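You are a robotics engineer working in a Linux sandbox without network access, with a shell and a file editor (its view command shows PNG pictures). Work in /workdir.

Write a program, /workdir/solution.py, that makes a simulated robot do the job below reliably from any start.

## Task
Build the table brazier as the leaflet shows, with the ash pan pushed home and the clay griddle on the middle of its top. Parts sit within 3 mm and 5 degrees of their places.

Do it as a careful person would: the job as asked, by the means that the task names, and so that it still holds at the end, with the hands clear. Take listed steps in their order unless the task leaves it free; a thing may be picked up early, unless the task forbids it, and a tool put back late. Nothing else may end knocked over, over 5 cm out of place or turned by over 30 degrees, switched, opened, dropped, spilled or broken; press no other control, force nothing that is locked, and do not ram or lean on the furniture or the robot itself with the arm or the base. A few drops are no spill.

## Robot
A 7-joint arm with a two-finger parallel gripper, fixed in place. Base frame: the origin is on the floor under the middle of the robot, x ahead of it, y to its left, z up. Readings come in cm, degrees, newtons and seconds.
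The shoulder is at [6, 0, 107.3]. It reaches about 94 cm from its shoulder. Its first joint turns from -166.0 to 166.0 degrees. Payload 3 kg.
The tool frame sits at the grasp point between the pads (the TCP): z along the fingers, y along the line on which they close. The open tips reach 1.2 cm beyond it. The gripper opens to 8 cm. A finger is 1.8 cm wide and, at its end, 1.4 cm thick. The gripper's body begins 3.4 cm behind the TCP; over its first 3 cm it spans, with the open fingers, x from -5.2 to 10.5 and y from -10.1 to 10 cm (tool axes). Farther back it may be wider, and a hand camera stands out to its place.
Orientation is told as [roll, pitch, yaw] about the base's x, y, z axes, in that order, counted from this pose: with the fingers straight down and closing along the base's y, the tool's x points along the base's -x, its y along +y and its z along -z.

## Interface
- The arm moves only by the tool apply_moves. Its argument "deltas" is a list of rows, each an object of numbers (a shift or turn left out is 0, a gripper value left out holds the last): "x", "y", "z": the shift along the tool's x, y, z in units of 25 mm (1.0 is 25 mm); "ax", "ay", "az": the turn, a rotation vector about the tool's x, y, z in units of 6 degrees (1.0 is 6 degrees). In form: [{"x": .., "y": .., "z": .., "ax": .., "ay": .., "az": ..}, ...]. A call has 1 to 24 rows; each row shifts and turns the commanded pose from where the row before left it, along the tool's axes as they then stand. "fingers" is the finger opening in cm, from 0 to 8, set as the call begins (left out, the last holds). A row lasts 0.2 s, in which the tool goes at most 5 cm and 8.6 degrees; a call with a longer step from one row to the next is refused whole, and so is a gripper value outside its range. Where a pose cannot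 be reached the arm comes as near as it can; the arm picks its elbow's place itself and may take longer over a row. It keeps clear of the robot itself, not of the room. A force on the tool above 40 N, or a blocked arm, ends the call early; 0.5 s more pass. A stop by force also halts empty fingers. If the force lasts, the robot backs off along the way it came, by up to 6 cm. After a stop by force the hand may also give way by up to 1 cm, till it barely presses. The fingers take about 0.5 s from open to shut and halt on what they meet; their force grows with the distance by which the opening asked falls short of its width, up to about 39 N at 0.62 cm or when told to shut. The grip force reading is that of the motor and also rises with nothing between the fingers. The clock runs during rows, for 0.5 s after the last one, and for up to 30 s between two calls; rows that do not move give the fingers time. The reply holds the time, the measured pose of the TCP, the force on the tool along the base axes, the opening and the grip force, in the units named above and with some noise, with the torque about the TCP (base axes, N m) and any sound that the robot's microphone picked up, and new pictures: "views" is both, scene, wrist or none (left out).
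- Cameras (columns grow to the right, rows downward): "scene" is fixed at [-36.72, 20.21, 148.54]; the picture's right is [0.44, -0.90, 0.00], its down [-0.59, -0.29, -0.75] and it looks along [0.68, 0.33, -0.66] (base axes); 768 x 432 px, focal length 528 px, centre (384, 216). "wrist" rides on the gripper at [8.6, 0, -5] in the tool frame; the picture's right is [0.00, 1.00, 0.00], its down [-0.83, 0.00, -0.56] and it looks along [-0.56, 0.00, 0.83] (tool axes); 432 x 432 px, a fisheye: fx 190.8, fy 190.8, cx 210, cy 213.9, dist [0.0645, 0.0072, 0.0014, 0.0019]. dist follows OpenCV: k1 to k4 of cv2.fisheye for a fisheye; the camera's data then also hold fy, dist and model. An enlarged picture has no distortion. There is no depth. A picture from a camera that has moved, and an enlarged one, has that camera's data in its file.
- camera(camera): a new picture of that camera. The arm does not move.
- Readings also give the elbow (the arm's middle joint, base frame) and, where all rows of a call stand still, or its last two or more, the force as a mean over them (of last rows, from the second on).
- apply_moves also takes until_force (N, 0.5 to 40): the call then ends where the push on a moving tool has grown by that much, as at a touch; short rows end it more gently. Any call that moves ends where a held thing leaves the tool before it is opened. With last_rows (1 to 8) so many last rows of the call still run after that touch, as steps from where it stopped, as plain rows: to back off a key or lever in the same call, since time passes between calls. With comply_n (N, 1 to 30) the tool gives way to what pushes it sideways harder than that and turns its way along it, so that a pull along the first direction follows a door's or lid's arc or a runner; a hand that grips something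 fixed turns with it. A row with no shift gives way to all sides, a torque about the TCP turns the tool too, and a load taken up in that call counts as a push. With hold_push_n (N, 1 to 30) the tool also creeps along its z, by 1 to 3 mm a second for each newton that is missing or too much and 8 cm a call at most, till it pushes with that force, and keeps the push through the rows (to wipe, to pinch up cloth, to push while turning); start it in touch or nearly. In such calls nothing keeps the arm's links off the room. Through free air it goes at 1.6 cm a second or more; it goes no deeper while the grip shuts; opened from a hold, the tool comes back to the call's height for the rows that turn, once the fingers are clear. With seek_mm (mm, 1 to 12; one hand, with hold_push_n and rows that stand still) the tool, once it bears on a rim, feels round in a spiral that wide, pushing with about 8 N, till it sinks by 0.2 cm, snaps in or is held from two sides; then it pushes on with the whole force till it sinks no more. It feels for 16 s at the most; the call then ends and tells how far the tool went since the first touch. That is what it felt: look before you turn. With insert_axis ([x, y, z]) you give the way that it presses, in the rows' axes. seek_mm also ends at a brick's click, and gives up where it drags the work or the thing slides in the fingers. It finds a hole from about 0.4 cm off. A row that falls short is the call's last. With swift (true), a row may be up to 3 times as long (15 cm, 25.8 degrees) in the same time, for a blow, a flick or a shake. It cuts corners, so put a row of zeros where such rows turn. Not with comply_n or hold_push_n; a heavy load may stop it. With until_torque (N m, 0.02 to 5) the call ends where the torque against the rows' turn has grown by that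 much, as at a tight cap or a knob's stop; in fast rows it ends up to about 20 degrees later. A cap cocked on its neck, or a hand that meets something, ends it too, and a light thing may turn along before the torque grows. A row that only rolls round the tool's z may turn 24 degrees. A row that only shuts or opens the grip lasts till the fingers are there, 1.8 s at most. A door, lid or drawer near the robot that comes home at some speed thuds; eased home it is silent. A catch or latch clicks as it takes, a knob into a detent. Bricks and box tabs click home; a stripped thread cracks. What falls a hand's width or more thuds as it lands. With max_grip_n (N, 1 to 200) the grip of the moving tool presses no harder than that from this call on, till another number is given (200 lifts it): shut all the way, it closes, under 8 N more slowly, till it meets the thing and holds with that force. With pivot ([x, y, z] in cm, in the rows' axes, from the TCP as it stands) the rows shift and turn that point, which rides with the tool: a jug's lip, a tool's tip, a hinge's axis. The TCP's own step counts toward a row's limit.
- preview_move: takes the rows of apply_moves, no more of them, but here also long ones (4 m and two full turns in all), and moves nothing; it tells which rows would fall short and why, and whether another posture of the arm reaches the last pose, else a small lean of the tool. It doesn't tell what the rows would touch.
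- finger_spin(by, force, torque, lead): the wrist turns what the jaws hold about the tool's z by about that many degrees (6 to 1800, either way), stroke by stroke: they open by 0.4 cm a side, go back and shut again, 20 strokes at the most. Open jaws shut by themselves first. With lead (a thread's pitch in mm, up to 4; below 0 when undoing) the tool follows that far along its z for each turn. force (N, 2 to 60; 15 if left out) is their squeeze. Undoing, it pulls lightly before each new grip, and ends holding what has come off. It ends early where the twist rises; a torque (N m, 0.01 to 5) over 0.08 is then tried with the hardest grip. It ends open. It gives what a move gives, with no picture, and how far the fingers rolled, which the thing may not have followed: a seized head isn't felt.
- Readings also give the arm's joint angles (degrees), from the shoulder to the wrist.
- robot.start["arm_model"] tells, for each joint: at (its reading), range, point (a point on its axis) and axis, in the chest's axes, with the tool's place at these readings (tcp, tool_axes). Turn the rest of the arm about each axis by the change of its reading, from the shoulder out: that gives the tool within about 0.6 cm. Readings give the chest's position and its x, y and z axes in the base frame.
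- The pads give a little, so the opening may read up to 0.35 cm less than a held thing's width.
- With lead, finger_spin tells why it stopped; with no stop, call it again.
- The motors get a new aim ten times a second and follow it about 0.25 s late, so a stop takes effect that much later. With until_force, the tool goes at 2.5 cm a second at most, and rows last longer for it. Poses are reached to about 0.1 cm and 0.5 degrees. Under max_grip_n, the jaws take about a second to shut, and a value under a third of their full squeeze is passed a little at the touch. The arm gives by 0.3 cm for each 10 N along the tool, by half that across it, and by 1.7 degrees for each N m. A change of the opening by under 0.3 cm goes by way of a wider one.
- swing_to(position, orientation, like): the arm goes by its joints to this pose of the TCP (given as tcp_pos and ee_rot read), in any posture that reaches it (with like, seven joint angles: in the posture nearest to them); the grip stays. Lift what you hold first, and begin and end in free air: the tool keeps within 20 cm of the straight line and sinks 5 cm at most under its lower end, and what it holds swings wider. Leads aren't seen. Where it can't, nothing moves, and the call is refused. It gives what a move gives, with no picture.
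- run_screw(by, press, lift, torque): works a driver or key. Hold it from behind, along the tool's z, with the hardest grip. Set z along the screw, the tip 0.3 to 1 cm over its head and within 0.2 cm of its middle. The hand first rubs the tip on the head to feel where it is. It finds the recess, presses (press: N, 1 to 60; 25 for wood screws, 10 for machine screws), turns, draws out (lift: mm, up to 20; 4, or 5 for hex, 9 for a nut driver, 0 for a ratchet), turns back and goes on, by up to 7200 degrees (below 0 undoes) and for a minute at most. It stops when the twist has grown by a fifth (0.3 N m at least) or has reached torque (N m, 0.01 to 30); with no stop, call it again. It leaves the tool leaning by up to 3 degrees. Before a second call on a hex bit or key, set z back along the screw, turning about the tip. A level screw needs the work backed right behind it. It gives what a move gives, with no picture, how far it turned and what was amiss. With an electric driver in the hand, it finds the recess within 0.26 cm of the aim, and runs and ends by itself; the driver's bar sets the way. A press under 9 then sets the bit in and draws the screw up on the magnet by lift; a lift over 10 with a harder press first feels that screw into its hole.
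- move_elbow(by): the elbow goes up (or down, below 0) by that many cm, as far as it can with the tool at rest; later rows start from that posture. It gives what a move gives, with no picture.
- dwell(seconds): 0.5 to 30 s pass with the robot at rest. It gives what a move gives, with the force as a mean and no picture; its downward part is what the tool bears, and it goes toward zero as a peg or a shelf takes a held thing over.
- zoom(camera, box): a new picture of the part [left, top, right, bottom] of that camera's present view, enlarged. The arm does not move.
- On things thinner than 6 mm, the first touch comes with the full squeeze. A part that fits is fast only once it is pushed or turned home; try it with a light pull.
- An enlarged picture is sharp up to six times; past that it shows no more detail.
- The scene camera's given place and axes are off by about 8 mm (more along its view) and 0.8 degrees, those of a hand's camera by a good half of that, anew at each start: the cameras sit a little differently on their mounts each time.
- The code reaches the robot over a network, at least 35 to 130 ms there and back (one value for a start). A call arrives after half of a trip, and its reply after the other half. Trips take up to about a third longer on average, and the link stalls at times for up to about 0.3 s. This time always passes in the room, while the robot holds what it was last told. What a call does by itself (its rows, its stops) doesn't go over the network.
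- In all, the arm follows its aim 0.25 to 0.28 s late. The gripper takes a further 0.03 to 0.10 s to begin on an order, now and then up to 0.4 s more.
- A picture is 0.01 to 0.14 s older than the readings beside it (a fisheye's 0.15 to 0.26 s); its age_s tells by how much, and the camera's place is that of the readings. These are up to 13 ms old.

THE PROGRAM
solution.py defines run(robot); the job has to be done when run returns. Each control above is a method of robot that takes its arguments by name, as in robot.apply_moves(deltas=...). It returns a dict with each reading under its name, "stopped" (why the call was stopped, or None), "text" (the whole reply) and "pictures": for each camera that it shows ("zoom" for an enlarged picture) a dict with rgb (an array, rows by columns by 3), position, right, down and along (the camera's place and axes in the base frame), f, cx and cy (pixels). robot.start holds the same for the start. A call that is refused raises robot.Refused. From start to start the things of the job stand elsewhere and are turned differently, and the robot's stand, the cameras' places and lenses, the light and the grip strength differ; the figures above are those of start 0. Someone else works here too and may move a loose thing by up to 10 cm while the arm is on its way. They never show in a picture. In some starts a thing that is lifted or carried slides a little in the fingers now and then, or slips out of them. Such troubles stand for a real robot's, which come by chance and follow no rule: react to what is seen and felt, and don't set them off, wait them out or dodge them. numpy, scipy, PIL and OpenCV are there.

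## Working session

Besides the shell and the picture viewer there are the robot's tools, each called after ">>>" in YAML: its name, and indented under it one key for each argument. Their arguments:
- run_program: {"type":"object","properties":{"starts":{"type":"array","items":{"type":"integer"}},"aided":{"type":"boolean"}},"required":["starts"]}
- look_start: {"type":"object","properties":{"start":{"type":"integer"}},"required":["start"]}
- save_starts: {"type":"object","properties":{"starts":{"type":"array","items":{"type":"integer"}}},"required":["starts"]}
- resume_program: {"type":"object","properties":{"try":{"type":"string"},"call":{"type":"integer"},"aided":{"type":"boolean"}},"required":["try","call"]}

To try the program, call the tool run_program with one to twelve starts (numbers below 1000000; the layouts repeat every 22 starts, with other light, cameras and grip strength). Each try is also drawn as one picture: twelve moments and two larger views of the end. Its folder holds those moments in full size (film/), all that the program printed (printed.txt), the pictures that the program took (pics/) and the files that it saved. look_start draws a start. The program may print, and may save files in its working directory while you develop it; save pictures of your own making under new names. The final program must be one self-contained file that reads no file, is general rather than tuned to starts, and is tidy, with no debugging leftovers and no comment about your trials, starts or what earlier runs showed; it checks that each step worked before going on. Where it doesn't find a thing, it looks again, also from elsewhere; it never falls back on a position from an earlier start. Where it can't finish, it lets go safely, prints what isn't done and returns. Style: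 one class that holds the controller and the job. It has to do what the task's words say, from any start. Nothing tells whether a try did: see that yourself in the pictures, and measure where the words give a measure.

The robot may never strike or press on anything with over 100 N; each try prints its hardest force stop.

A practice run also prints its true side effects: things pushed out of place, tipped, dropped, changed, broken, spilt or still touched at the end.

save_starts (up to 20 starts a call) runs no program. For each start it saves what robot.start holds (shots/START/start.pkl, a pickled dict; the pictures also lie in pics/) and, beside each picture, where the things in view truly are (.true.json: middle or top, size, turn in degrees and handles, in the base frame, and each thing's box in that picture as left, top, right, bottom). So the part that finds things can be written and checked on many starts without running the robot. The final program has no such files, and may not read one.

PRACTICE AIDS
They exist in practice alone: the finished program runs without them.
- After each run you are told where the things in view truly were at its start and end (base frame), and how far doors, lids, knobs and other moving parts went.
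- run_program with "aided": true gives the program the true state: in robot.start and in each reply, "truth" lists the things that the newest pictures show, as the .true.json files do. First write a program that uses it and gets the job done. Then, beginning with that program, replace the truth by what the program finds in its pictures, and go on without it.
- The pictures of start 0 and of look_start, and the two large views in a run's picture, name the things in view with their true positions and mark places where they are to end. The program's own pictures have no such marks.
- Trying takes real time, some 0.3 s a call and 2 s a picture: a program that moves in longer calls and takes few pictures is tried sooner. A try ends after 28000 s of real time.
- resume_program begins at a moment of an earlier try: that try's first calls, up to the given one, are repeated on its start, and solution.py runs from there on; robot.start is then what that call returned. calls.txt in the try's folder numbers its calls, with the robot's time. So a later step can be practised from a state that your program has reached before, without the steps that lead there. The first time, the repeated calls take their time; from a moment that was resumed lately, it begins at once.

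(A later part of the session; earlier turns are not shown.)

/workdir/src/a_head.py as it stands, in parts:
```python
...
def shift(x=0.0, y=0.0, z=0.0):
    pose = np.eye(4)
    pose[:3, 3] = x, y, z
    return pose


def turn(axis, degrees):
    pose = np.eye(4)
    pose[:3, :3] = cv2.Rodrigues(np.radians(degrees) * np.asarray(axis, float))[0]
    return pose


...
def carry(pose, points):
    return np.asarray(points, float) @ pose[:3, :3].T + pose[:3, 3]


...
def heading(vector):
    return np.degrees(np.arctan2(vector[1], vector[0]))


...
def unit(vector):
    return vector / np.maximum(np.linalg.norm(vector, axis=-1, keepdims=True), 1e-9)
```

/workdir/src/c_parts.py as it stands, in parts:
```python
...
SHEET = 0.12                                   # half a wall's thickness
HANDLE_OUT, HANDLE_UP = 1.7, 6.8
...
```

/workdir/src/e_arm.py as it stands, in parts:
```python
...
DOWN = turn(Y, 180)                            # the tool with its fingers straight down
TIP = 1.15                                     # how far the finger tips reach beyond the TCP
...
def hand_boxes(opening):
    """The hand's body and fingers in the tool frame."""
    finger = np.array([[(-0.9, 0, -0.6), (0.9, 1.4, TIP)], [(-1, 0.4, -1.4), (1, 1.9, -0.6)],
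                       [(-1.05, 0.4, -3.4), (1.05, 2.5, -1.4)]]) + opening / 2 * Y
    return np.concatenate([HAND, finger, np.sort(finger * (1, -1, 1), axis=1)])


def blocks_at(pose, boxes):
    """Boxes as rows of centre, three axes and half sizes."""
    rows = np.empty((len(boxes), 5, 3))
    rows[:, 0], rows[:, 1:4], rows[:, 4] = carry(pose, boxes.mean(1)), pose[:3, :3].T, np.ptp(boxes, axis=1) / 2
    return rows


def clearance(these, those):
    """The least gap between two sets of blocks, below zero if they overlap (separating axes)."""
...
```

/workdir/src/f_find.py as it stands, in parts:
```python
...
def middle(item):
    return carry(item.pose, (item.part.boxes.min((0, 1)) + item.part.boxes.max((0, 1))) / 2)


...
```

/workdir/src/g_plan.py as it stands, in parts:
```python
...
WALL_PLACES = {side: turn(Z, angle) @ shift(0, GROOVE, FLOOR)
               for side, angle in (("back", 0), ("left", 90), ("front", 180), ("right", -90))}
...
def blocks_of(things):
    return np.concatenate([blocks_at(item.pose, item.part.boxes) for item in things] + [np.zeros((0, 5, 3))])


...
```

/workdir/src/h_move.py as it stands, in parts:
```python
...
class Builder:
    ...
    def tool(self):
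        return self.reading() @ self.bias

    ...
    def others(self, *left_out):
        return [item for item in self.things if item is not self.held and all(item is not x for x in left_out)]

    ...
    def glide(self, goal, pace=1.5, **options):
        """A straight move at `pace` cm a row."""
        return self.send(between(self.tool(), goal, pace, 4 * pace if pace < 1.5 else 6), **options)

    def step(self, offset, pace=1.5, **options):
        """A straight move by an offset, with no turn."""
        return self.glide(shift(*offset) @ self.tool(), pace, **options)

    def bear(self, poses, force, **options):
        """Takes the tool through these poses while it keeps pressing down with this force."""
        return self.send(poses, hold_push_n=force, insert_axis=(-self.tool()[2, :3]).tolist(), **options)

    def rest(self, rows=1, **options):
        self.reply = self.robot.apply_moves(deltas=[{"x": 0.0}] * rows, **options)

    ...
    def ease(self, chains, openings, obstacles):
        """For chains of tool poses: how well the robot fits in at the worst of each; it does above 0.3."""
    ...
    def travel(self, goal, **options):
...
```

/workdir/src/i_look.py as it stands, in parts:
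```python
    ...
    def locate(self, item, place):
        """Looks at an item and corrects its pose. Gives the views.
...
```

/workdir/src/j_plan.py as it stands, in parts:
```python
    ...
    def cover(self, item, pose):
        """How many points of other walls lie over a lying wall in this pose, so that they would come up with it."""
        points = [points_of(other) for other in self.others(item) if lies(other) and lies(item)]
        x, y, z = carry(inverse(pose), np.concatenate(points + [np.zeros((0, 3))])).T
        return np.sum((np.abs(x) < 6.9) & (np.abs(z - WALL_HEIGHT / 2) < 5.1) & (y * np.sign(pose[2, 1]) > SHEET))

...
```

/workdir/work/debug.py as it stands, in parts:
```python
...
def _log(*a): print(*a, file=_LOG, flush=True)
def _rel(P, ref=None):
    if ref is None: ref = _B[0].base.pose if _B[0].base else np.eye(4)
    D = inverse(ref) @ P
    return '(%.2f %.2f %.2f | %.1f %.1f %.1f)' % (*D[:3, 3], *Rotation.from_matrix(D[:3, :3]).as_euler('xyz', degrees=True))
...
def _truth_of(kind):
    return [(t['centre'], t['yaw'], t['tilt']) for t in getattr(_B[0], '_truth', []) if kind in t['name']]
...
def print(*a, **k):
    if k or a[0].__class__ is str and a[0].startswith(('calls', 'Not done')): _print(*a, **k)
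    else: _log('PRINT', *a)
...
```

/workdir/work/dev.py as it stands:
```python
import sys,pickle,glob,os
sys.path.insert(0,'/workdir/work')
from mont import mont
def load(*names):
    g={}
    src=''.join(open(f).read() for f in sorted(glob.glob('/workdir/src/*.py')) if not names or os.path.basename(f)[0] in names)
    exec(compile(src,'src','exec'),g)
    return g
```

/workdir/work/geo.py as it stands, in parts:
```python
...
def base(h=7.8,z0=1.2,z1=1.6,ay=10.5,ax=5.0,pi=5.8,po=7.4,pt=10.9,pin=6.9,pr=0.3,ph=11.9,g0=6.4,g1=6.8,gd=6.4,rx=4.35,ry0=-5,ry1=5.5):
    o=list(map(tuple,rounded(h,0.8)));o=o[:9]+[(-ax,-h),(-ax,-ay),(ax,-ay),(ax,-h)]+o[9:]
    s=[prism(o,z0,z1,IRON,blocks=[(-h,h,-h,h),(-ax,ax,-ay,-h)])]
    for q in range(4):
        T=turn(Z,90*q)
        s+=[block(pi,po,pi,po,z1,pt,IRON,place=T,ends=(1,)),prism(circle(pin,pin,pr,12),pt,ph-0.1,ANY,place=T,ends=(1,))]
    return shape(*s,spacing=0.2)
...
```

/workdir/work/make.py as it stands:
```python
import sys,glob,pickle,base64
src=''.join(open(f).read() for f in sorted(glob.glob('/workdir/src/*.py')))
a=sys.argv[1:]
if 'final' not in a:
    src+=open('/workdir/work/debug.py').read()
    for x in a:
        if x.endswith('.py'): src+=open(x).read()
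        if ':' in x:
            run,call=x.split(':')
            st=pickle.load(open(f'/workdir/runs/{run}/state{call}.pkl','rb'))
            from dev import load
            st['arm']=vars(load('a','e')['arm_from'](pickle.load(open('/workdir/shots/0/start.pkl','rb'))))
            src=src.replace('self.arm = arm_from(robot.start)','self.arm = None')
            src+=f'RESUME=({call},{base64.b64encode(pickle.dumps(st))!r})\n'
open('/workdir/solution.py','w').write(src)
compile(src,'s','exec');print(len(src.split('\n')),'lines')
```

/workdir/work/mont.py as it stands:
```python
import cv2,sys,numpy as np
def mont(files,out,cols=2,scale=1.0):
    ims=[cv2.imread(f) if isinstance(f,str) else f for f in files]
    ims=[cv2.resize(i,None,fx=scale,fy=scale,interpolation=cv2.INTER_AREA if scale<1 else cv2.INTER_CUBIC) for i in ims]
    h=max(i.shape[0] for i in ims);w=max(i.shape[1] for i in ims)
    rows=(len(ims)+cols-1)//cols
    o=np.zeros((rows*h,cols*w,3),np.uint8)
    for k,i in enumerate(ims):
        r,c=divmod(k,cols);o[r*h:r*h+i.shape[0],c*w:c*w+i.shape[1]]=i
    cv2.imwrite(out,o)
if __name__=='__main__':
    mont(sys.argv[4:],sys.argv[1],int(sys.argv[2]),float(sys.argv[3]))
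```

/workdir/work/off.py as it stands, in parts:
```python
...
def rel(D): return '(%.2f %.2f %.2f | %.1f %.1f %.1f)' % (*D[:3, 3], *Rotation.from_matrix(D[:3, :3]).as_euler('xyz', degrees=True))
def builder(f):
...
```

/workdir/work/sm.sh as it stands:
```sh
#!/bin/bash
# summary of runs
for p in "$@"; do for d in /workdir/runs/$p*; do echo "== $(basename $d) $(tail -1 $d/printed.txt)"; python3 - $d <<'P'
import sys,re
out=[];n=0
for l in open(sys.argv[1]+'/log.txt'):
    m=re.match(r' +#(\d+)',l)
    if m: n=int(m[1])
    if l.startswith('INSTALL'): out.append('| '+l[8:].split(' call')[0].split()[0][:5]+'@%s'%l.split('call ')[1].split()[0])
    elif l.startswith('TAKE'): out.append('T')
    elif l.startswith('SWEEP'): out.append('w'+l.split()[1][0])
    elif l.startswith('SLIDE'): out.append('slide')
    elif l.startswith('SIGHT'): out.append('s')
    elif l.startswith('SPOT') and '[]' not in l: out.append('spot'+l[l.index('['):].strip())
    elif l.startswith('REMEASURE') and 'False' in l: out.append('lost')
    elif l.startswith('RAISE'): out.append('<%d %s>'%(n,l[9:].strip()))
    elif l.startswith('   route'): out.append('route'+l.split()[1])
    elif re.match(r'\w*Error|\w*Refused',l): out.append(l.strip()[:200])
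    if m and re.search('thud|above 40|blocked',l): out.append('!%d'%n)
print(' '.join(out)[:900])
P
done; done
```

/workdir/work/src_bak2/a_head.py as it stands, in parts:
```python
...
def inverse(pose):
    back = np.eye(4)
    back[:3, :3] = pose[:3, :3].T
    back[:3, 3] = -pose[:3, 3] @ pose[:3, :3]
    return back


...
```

View /workdir/work/m1.png

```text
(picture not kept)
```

```bash
cd /workdir/work; cat > e31.py <<'P'
from off import *
b,views=builder('/workdir/runs/048_start404/d003*.pkl'); B=inverse(b.base.pose)
W=[t for t in b.things if t.kind=='handle wall']
print([ (rel(B@t.pose),b.cover(t,t.pose)) for t in W]); print(W[0].part.boxes.round(2).tolist())
H=[blocks_at(t.pose,t.part.boxes[-3:]) for t in W]
mid=np.mean([h[0,0] for h in H],0); top=max(carry(t.pose,(0,SHEET,HANDLE_UP))[2] for t in W)
apart=unit(middle(W[0])-middle(W[1]))
res=[]
for x,y,yaw in product(np.arange(-4,4.1,0.2),np.arange(-4,4.1,0.2),range(-60,61,10)):
    p=shift(mid[0]+x,mid[1]+y,top+0.4+TIP)@turn(Z,heading(apart)-90+yaw)@DOWN
    c=clearance(blocks_at(p,hand_boxes(0)[6:]),np.r_[H[0],H[1]])
    if not 0<c<0.7: continue
    F=blocks_at(p,hand_boxes(1.8)[[6,9]])
    bite=-max(clearance(F[:1],H[0]),clearance(F[1:],H[1]))
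    if bite>0.2: res.append((round(c,2),round(bite,2),yaw,rel(B@p@DOWN)))
print(len(res),*sorted(res,key=lambda r:-min(r[0]+0.25,r[1]))[:12],sep='\n')
P
python3 e31.py
```

```text
[('(24.47 5.02 1.83 | 91.0 -3.7 -110.9)', np.int64(185)), ('(9.79 11.47 1.78 | 90.8 3.3 87.8)', np.int64(240))]
[[[-6.3, -0.12, -0.0], [6.3, 0.12, 9.0]], [[-4.0, -1.5, 3.55], [4.0, -0.1, 3.8]], [[-2.1, 1.53, 6.63], [2.1, 1.87, 6.97]], [[-2.67, 0.1, 6.63], [-2.33, 1.3, 6.97]], [[2.33, 0.1, 6.63], [2.67, 1.3, 6.97]]]
9
(0.04, 0.46, -20, '(18.37 11.43 3.38 | -0.0 0.0 -148.0)')
(0.04, 0.47, -20, '(18.37 11.63 3.38 | -0.0 0.0 -148.0)')
(0.03, 0.46, -20, '(18.37 11.83 3.38 | -0.0 0.0 -148.0)')
(0.23, 0.28, -20, '(18.57 11.83 3.38 | -0.0 0.0 -148.0)')
(0.02, 0.35, -20, '(18.37 12.03 3.38 | -0.0 0.0 -148.0)')
(0.11, 0.27, -20, '(18.57 11.63 3.38 | -0.0 0.0 -148.0)')
(0.21, 0.22, -20, '(18.57 12.23 3.38 | -0.0 0.0 -148.0)')
(0.07, 0.2, -40, '(15.98 6.82 3.38 | -0.0 0.0 -168.0)')
(0.16, 0.2, -30, '(18.37 12.03 3.38 | -0.0 0.0 -158.0)')
```

```bash
cd /workdir/work; cat > xspread.py <<'P'
def EXPERIMENT(b):
    B = b.base.pose
    it, other = sorted((t for t in b.things if t.kind == 'handle wall'), key=lambda t: (inverse(B) @ t.pose)[0, 3])
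    for x, y, yaw in ((15.85, 6.85, -165), (18.57, 11.83, -148)):
        poses = [B @ shift(x, y, 3.38) @ turn(Z, yaw + k) @ DOWN for k in (0, 180)]
        m = b.ease([[p] for p in poses], 0, blocks_of(b.others(it, other))); _log('M', m)
        p = poses[int(np.argmax(m))]
        b.travel(shift(z=4) @ p, fingers=0.0)
        b.glide(shift(z=2.2) @ p, 0.8, views='wrist')
        b.step(p[:3, 3] - b.tool()[:3, 3], 0.2, until_force=6, views='wrist')
        for w in (1.0, 2.0, 3.0):
            b.rest(4, fingers=w, views='wrist'); _log('TRUTH', _truth_of('handle'))
        b.rest(3, fingers=0.0)
        b.step(5 * Z, 1.0, views='wrist'); _log('TRUTH', _truth_of('handle'))
        if max(t[2] for t in _truth_of('handle')) > 96: break
    b.locate(it, WALL_PLACES['right'])
P
python3 make.py 046_start404:46 xspread.py
```

```text
2179 lines
```

>>> resume_program:
  try: "046_start404"
  call: 46
  aided: true

```text
start 404: the program ran to its end; ended at 140 s after 20 calls; force stops 0; side effects: none; picture: runs/049_start404/film.png
truly, at the start (base frame, cm): pierced wall middle [46.6, 36.6, 79.3], turned 2.0 degrees; handle wall middle [42.8, 56.8, 75.9], turned 88.0 degrees; handle wall middle [48.7, 52.0, 76.0], turned -111.0 degrees; draught wall middle [46.8, 33.3, 79.3], turned 2.0 degrees; ash pan middle [64.5, 46.7, 75.7], turned 12.0 degrees; fire grate middle [63.3, 64.9, 75.5], turned 92.0 degrees; pot frame middle [6.2, 55.9, 75.0], turned 178.0 degrees; clay griddle middle [8.0, 37.1, 75.5], turned 175.0 degrees; brazier base middle [28.5, 44.1, 79.9], turned 0.0 degrees; wall rack middle [46.5, 39.4, 75.1], turned 2.0 degrees
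truly, at the end (base frame, cm): pierced wall middle [28.5, 52.0, 80.3], turned 0.0 degrees; handle wall middle [43.3, 55.1, 75.9], turned 95.0 degrees; handle wall middle [49.8, 51.2, 76.0], turned -104.0 degrees; draught wall middle [46.7, 33.1, 79.3], turned 1.0 degrees; ash pan middle [64.5, 46.7, 75.7], turned 12.0 degrees; fire grate middle [63.3, 64.9, 75.5], turned 92.0 degrees; pot frame middle [6.2, 55.9, 75.0], turned 178.0 degrees; clay griddle middle [8.0, 37.1, 75.5], turned 175.0 degrees; brazier base middle [28.5, 44.1, 79.9], turned 0.0 degrees; wall rack middle [46.7, 38.9, 75.1], turned 1.0 degrees; brazier leaflet middle [31.5, 75.4, 87.3], turned 0.0 degrees
calls 66 t 139.7 real 25 cpu 4
```

```bash
cd /workdir/work; grep "views\|TRUTH\|REMEAS\|^M\|Err" /workdir/runs/049*/log.txt | sed "s/ T \[[^]]*\]//; s/ q .*//" | cut -c1-170; cd /workdir/runs/049*; python3 /workdir/work/mont.py /workdir/work/m1.png 4 0.9 $(ls pics/*wrist.png | tail -n +11 | head -12 | sed -n '2,9p')
```

```text
M [ 1.5      -0.224613]
   #49 t109.2 apply3 {'views': 'wrist'} (15.91 6.82 5.63 | -0.1 -0.2 -165.2) F [-1.0, 0.2, -0.4] w 0.0 17.9
   #50 t112.2 apply12 {'until_force': 6, 'views': 'wrist'} (15.93 6.72 3.48 | -0.0 -0.1 -165.2) F [0.1, 0.4, 0.4] w 0.0 17.7
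   #51 t113.9 apply4 {'fingers': 1.0, 'views': 'wrist'} (15.93 6.72 3.47 | -0.0 -0.1 -165.2) F [-0.04, 0.39, -0.03] w 0.99 0.1
TRUTH [([43.0, 56.3, 75.9], 89.0, 91), ([49.1, 51.7, 76.0], -109.0, 92)]
   #52 t115.5 apply4 {'fingers': 2.0, 'views': 'wrist'} (15.93 6.71 3.47 | -0.0 -0.1 -165.2) F [-0.08, 0.16, -0.01] w 2.0 0.0
TRUTH [([43.1, 56.2, 75.9], 90.0, 91), ([49.2, 51.7, 76.0], -109.0, 92)]
   #53 t117.1 apply4 {'fingers': 3.0, 'views': 'wrist'} (15.93 6.72 3.47 | -0.0 -0.1 -165.2) F [0.06, 0.02, -0.06] w 3.02 0.1
TRUTH [([43.1, 56.2, 75.9], 90.0, 91), ([49.2, 51.7, 76.0], -109.0, 92)]
   #55 t120.3 apply6 {'views': 'wrist'} (15.94 6.67 8.50 | -0.0 -0.1 -165.2) F [0.4, 0.0, 0.4] w 0.0 18.7
TRUTH [([43.1, 56.2, 75.9], 90.0, 91), ([49.2, 51.7, 76.0], -109.0, 92)]
M [1.5        1.44880321]
   #57 t123.0 apply3 {'views': 'wrist'} (18.67 11.79 5.60 | -0.0 0.3 -147.9) F [0.3, -0.1, 0.4] w 0.0 18.5
   #58 t125.8 apply11 {'until_force': 6, 'views': 'wrist'} (18.49 11.70 3.33 | -0.0 0.2 -147.9) F [0.3, -0.7, -0.7] w 0.0 18.7
   #59 t127.5 apply4 {'fingers': 1.0, 'views': 'wrist'} (18.48 11.74 3.34 | -0.1 0.2 -148.0) F [-0.17, 1.54, 0.08] w 0.94 0.1
TRUTH [([42.8, 56.3, 75.9], 91.0, 91), ([49.0, 51.9, 76.0], -108.0, 91)]
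   #60 t129.1 apply4 {'fingers': 2.0, 'views': 'wrist'} (18.50 11.64 3.34 | -0.1 0.2 -148.0) F [-0.43, 0.87, 0.2] w 1.94 0.0
TRUTH [([43.0, 55.4, 75.9], 96.0, 91), ([49.6, 51.5, 76.0], -103.0, 91)]
   #61 t130.5 apply4 {'fingers': 3.0, 'views': 'wrist'} (18.48 11.68 3.36 | -0.1 0.2 -148.0) F [-0.35, 1.45, 0.31] w 2.89 0.0
TRUTH [([43.3, 55.1, 75.9], 95.0, 91), ([49.8, 51.2, 76.0], -104.0, 91)]
   #63 t133.5 apply5 {'views': 'wrist'} (18.57 11.67 8.43 | -0.1 0.3 -148.0) F [0.3, 0.1, 0.4] w 0.0 18.9
TRUTH [([43.3, 55.1, 75.9], 95.0, 91), ([49.8, 51.2, 76.0], -104.0, 91)]
   #65 t139.7 apply1 {'views': 'wrist'} (12.07 7.54 14.29 | -0.1 -19.6 57.0) F [-0.14, 0.11, -0.04] w 0.0 18.2
REMEASURE handle wall True (10.34 9.27 1.83 | 91.5 4.1 95.3) change (-2.14 -0.08 0.65 | 0.7 7.7 0.0) err [ 0.1  0.  -0. ] tilt 91/91 d001_re_handle_wall
REMEASURE handle wall False (24.35 4.94 1.93 | 91.3 -4.5 -111.2) change (0.00 0.00 0.00 | 0.0 0.0 0.0) err [-1.1  0.8  0. ] tilt 91/91 d002_re_handle_wall
```

View /workdir/work/m1.png

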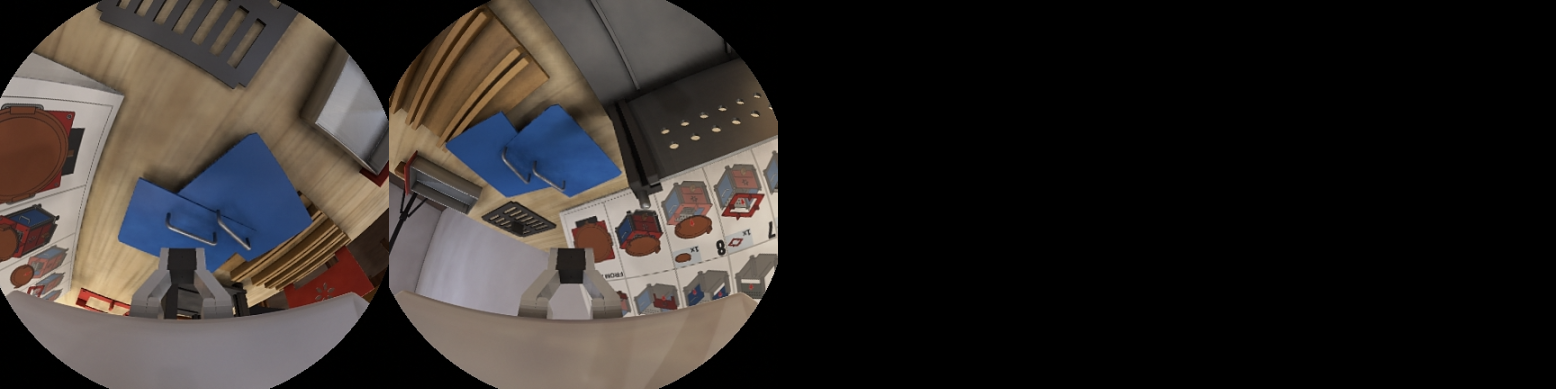

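```bash
cd /workdir/runs/041_start404; grep "FOUND\|REMEASURE handle" log.txt | cut -c1-150 | tail -8; python3 /workdir/work/mont.py /workdir/work/m1.png 2 1.3 $(ls pics/*zoom.png | tail -2); cd /workdir/work; ./sm.sh 037_start206 | cut -c1-400; ls /workdir/runs | grep "start\(8\|30\|206\)$"
```

```text
REMEASURE handle wall True (12.74 1.96 4.81 | 97.2 10.6 -52.7) change (-0.02 -0.05 -0.06 | -0.5 0.0 -0.2)  d037_re_handle_wall
REMEASURE handle wall True (12.73 1.94 4.81 | 97.2 10.6 -52.7) change (0.01 -0.00 0.02 | -0.0 -0.0 0.0)  d038_re_handle_wall
REMEASURE handle wall True (12.77 1.95 4.83 | 97.3 10.7 -52.7) change (0.02 0.02 -0.03 | 0.0 0.0 -0.1)  d039_re_handle_wall
REMEASURE handle wall True (12.71 1.96 4.84 | 97.9 10.4 -52.8) change (-0.05 0.00 0.04 | 0.7 -0.1 0.2)  d040_re_handle_wall
REMEASURE handle wall True (12.75 1.95 4.84 | 97.3 10.7 -52.7) change (0.03 0.01 -0.03 | -0.7 0.1 -0.2)  d041_re_handle_wall
REMEASURE handle wall True (12.69 1.94 4.77 | 97.1 10.8 -52.8) change (-0.01 -0.07 0.07 | -0.1 -0.1 -0.2)  d042_re_handle_wall
REMEASURE handle wall True (12.69 1.96 4.85 | 97.2 10.6 -52.8) change (-0.04 0.07 -0.02 | 0.1 0.0 0.2)  d043_re_handle_wall
REMEASURE handle wall True (12.69 1.95 4.83 | 97.3 10.7 -52.6) change (0.02 -0.02 0.01 | 0.1 0.1 -0.1)  d044_re_handle_wall
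== 037_start206 calls 110 t 307.2 real 522 cpu 124
| pierc@20 T lost <26 take the pierced wall is no longer where it was> T lost <33 take the pierced wall is no longer where it was> lost T lost <43 take the pierced wall is no longer where it was> T s s spot['pierced wall'] spot['pierced wall'] spot['pierced wall']
008_start8
037_start206
```

View /workdir/work/m1.png

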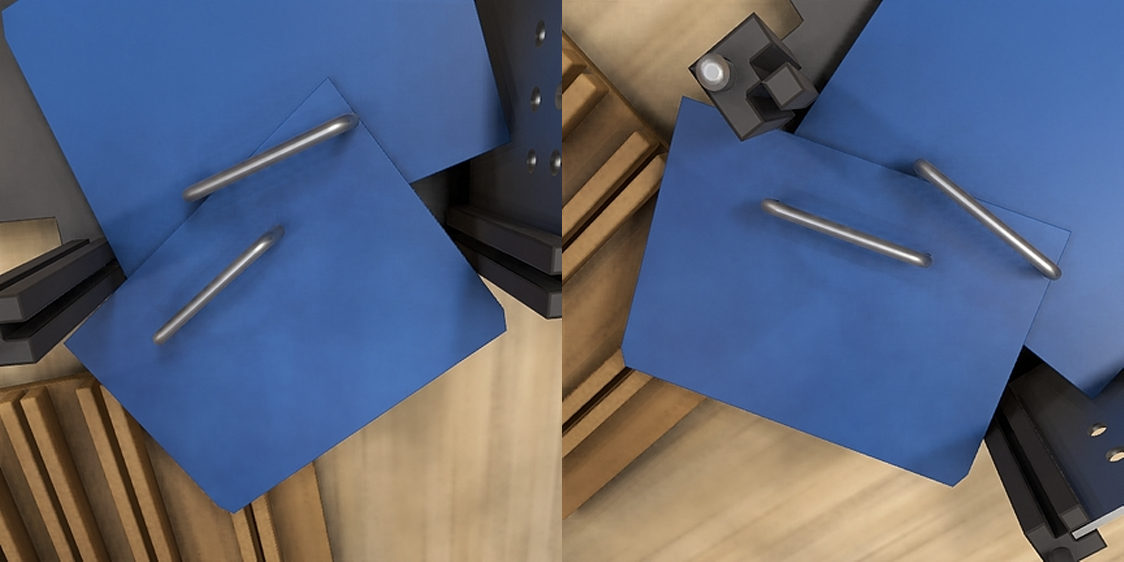

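```bash
cd /workdir/work; cat > xspread.py <<'P'
def EXPERIMENT(b):
    B = b.base.pose
    it, other = sorted((t for t in b.things if t.kind == 'handle wall'), key=lambda t: (inverse(B) @ t.pose)[0, 3])
    b.locate(other, WALL_PLACES['right'])
    side = np.sign(carry(inverse(other.pose) @ it.pose, (0, 0, 0))[0] + 0.0)
    corner = min((carry(inverse(other.pose) @ it.pose, (x, 0, 9)) for x in (6.3, -6.3)), key=np.linalg.norm); _log('CORNER', corner)
    poses = [other.pose @ shift(0.65 * corner[0], 0.5 + TIP, 8.7) @ turn(X, -90 + 8) @ turn(Z, k) @ DOWN for k in (0, 180)]
    m = b.ease([[p] for p in poses], 0, blocks_of(b.others(it, other))); _log('M', m, _rel(poses[0] @ DOWN), [carry(poses[0], (0, y, TIP)).round(2) for y in (1.4, -1.4)])
    p = poses[int(np.argmax(m))]
    b.travel(shift(z=4) @ p, fingers=0.0)
    b.glide(shift(z=0.6) @ p, 0.6, until_force=6, views='wrist')
    b.step(-1.5 * Z, 0.1, until_force=5)
    b.bear([b.tool()] * 8, 28, views='wrist')
    for w in (1.0, 2.0, 3.5):
        b.bear([b.tool()] * 6, 28, fingers=w, views='wrist'); _log('TRUTH', _truth_of('handle'))
    b.step(5 * Z, 1.0, views='wrist'); _log('TRUTH', _truth_of('handle'))
P
python3 make.py 046_start404:46 xspread.py
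```

```text
2179 lines
```

>>> resume_program:
  try: "046_start404"
  call: 46
  aided: true

```text
start 404: the program ran to its end; ended at 143 s after 13 calls; force stops 0; side effects: none; picture: runs/050_start404/film.png
truly, at the start (base frame, cm): pierced wall middle [46.6, 36.6, 79.3], turned 2.0 degrees; handle wall middle [42.8, 56.8, 75.9], turned 88.0 degrees; handle wall middle [48.7, 52.0, 76.0], turned -111.0 degrees; draught wall middle [46.8, 33.3, 79.3], turned 2.0 degrees; ash pan middle [64.5, 46.7, 75.7], turned 12.0 degrees; fire grate middle [63.3, 64.9, 75.5], turned 92.0 degrees; pot frame middle [6.2, 55.9, 75.0], turned 178.0 degrees; clay griddle middle [8.0, 37.1, 75.5], turned 175.0 degrees; brazier base middle [28.5, 44.1, 79.9], turned 0.0 degrees; wall rack middle [46.5, 39.4, 75.1], turned 2.0 degrees
truly, at the end (base frame, cm): pierced wall middle [28.5, 52.0, 80.3], turned 0.0 degrees; handle wall middle [43.4, 56.2, 77.6], turned 88.0 degrees; handle wall middle [49.4, 51.5, 78.3], turned -111.0 degrees; draught wall middle [46.8, 33.2, 79.3], turned 2.0 degrees; ash pan middle [64.5, 46.7, 75.7], turned 12.0 degrees; fire grate middle [63.3, 64.9, 75.5], turned 92.0 degrees; pot frame middle [6.2, 55.9, 75.0], turned 178.0 degrees; clay griddle middle [8.0, 37.1, 75.5], turned 175.0 degrees; wall rack middle [46.5, 39.2, 75.1], turned 2.0 degrees; brazier base middle [28.5, 44.1, 79.9], turned 0.0 degrees; brazier leaflet middle [31.5, 75.4, 87.3], turned 0.0 degrees
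calls 59 t 142.6 real 26 cpu 4
```

```bash
cd /workdir/work; grep "views\|TRUTH\|CORNER\|^M\|Err" /workdir/runs/050*/log.txt | sed "s/'insert_axis': \[[^]]*\]//; s/ T \[[^]]*\]//; s/ q .*//" | cut -c1-190; cd /workdir/runs/050*; python3 /workdir/work/mont.py /workdir/work/m1.png 3 1.1 $(ls pics/*wrist.png | tail -6)
```

```text
   #49 t106.1 apply1 {'views': 'wrist'} (22.00 5.06 15.04 | 0.0 9.7 -39.2) F [0.1, -0.38, 0.06] w 1.35 0.1
CORNER [ 2.28964877 -0.07884484  5.4009062 ]
M [-0.36211872 -0.36211872] (15.69 6.80 3.52 | 9.5 -3.7 -111.0) [array([45.69, 51.6 , 76.61]), array([43.11, 52.57, 76.15])]
   #53 t120.6 apply6 {'until_force': 6, 'views': 'wrist'} (15.69 6.75 4.06 | 9.5 -3.6 -110.9) F [1.2, 0.0, -0.1] w 0.01 17.7
   #55 t125.3 apply8 {'hold_push_n': 28, , 'views': 'wrist'} (15.79 6.95 3.17 | 9.6 -3.1 -110.9) F [-3.22, -6.82, 23.13] w 0.01 17.6
   #56 t127.7 apply6 {'hold_push_n': 28, , 'fingers': 1.0, 'views': 'wrist'} (15.76 7.18 3.17 | 9.7 -2.7 -110.8) F [-2.03, -2.17, 28.28] w 0.6 0.1
TRUTH [([42.9, 57.1, 75.8], 89.0, 84), ([48.8, 52.4, 76.3], -110.0, 96)]
   #57 t134.4 apply6 {'hold_push_n': 28, , 'fingers': 2.0, 'views': 'wrist'} (15.68 7.30 3.15 | 9.1 -2.5 -110.9) F [-4.32, -0.01, 27.73] w 1.23 0.2
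TRUTH [([42.9, 57.1, 75.8], 89.0, 85), ([49.0, 52.5, 76.2], -110.0, 96)]
   #58 t141.0 apply6 {'hold_push_n': 28, , 'fingers': 3.5, 'views': 'wrist'} (15.76 7.33 3.22 | 9.0 -2.4 -110.9) F [-4.1, 4.05, 28.39] w 2.94 0.1
TRUTH [([42.9, 57.1, 75.8], 89.0, 85), ([49.0, 52.5, 76.3], -110.0, 96)]
   #59 t142.6 apply5 {'views': 'wrist'} (15.87 6.84 6.56 | 9.3 -4.0 -111.0) F [0.2, 0.0, -5.0] w 3.49 0.1
TRUTH [([43.4, 56.2, 77.6], 88.0, 90), ([49.4, 51.5, 78.3], -111.0, 95)]
```

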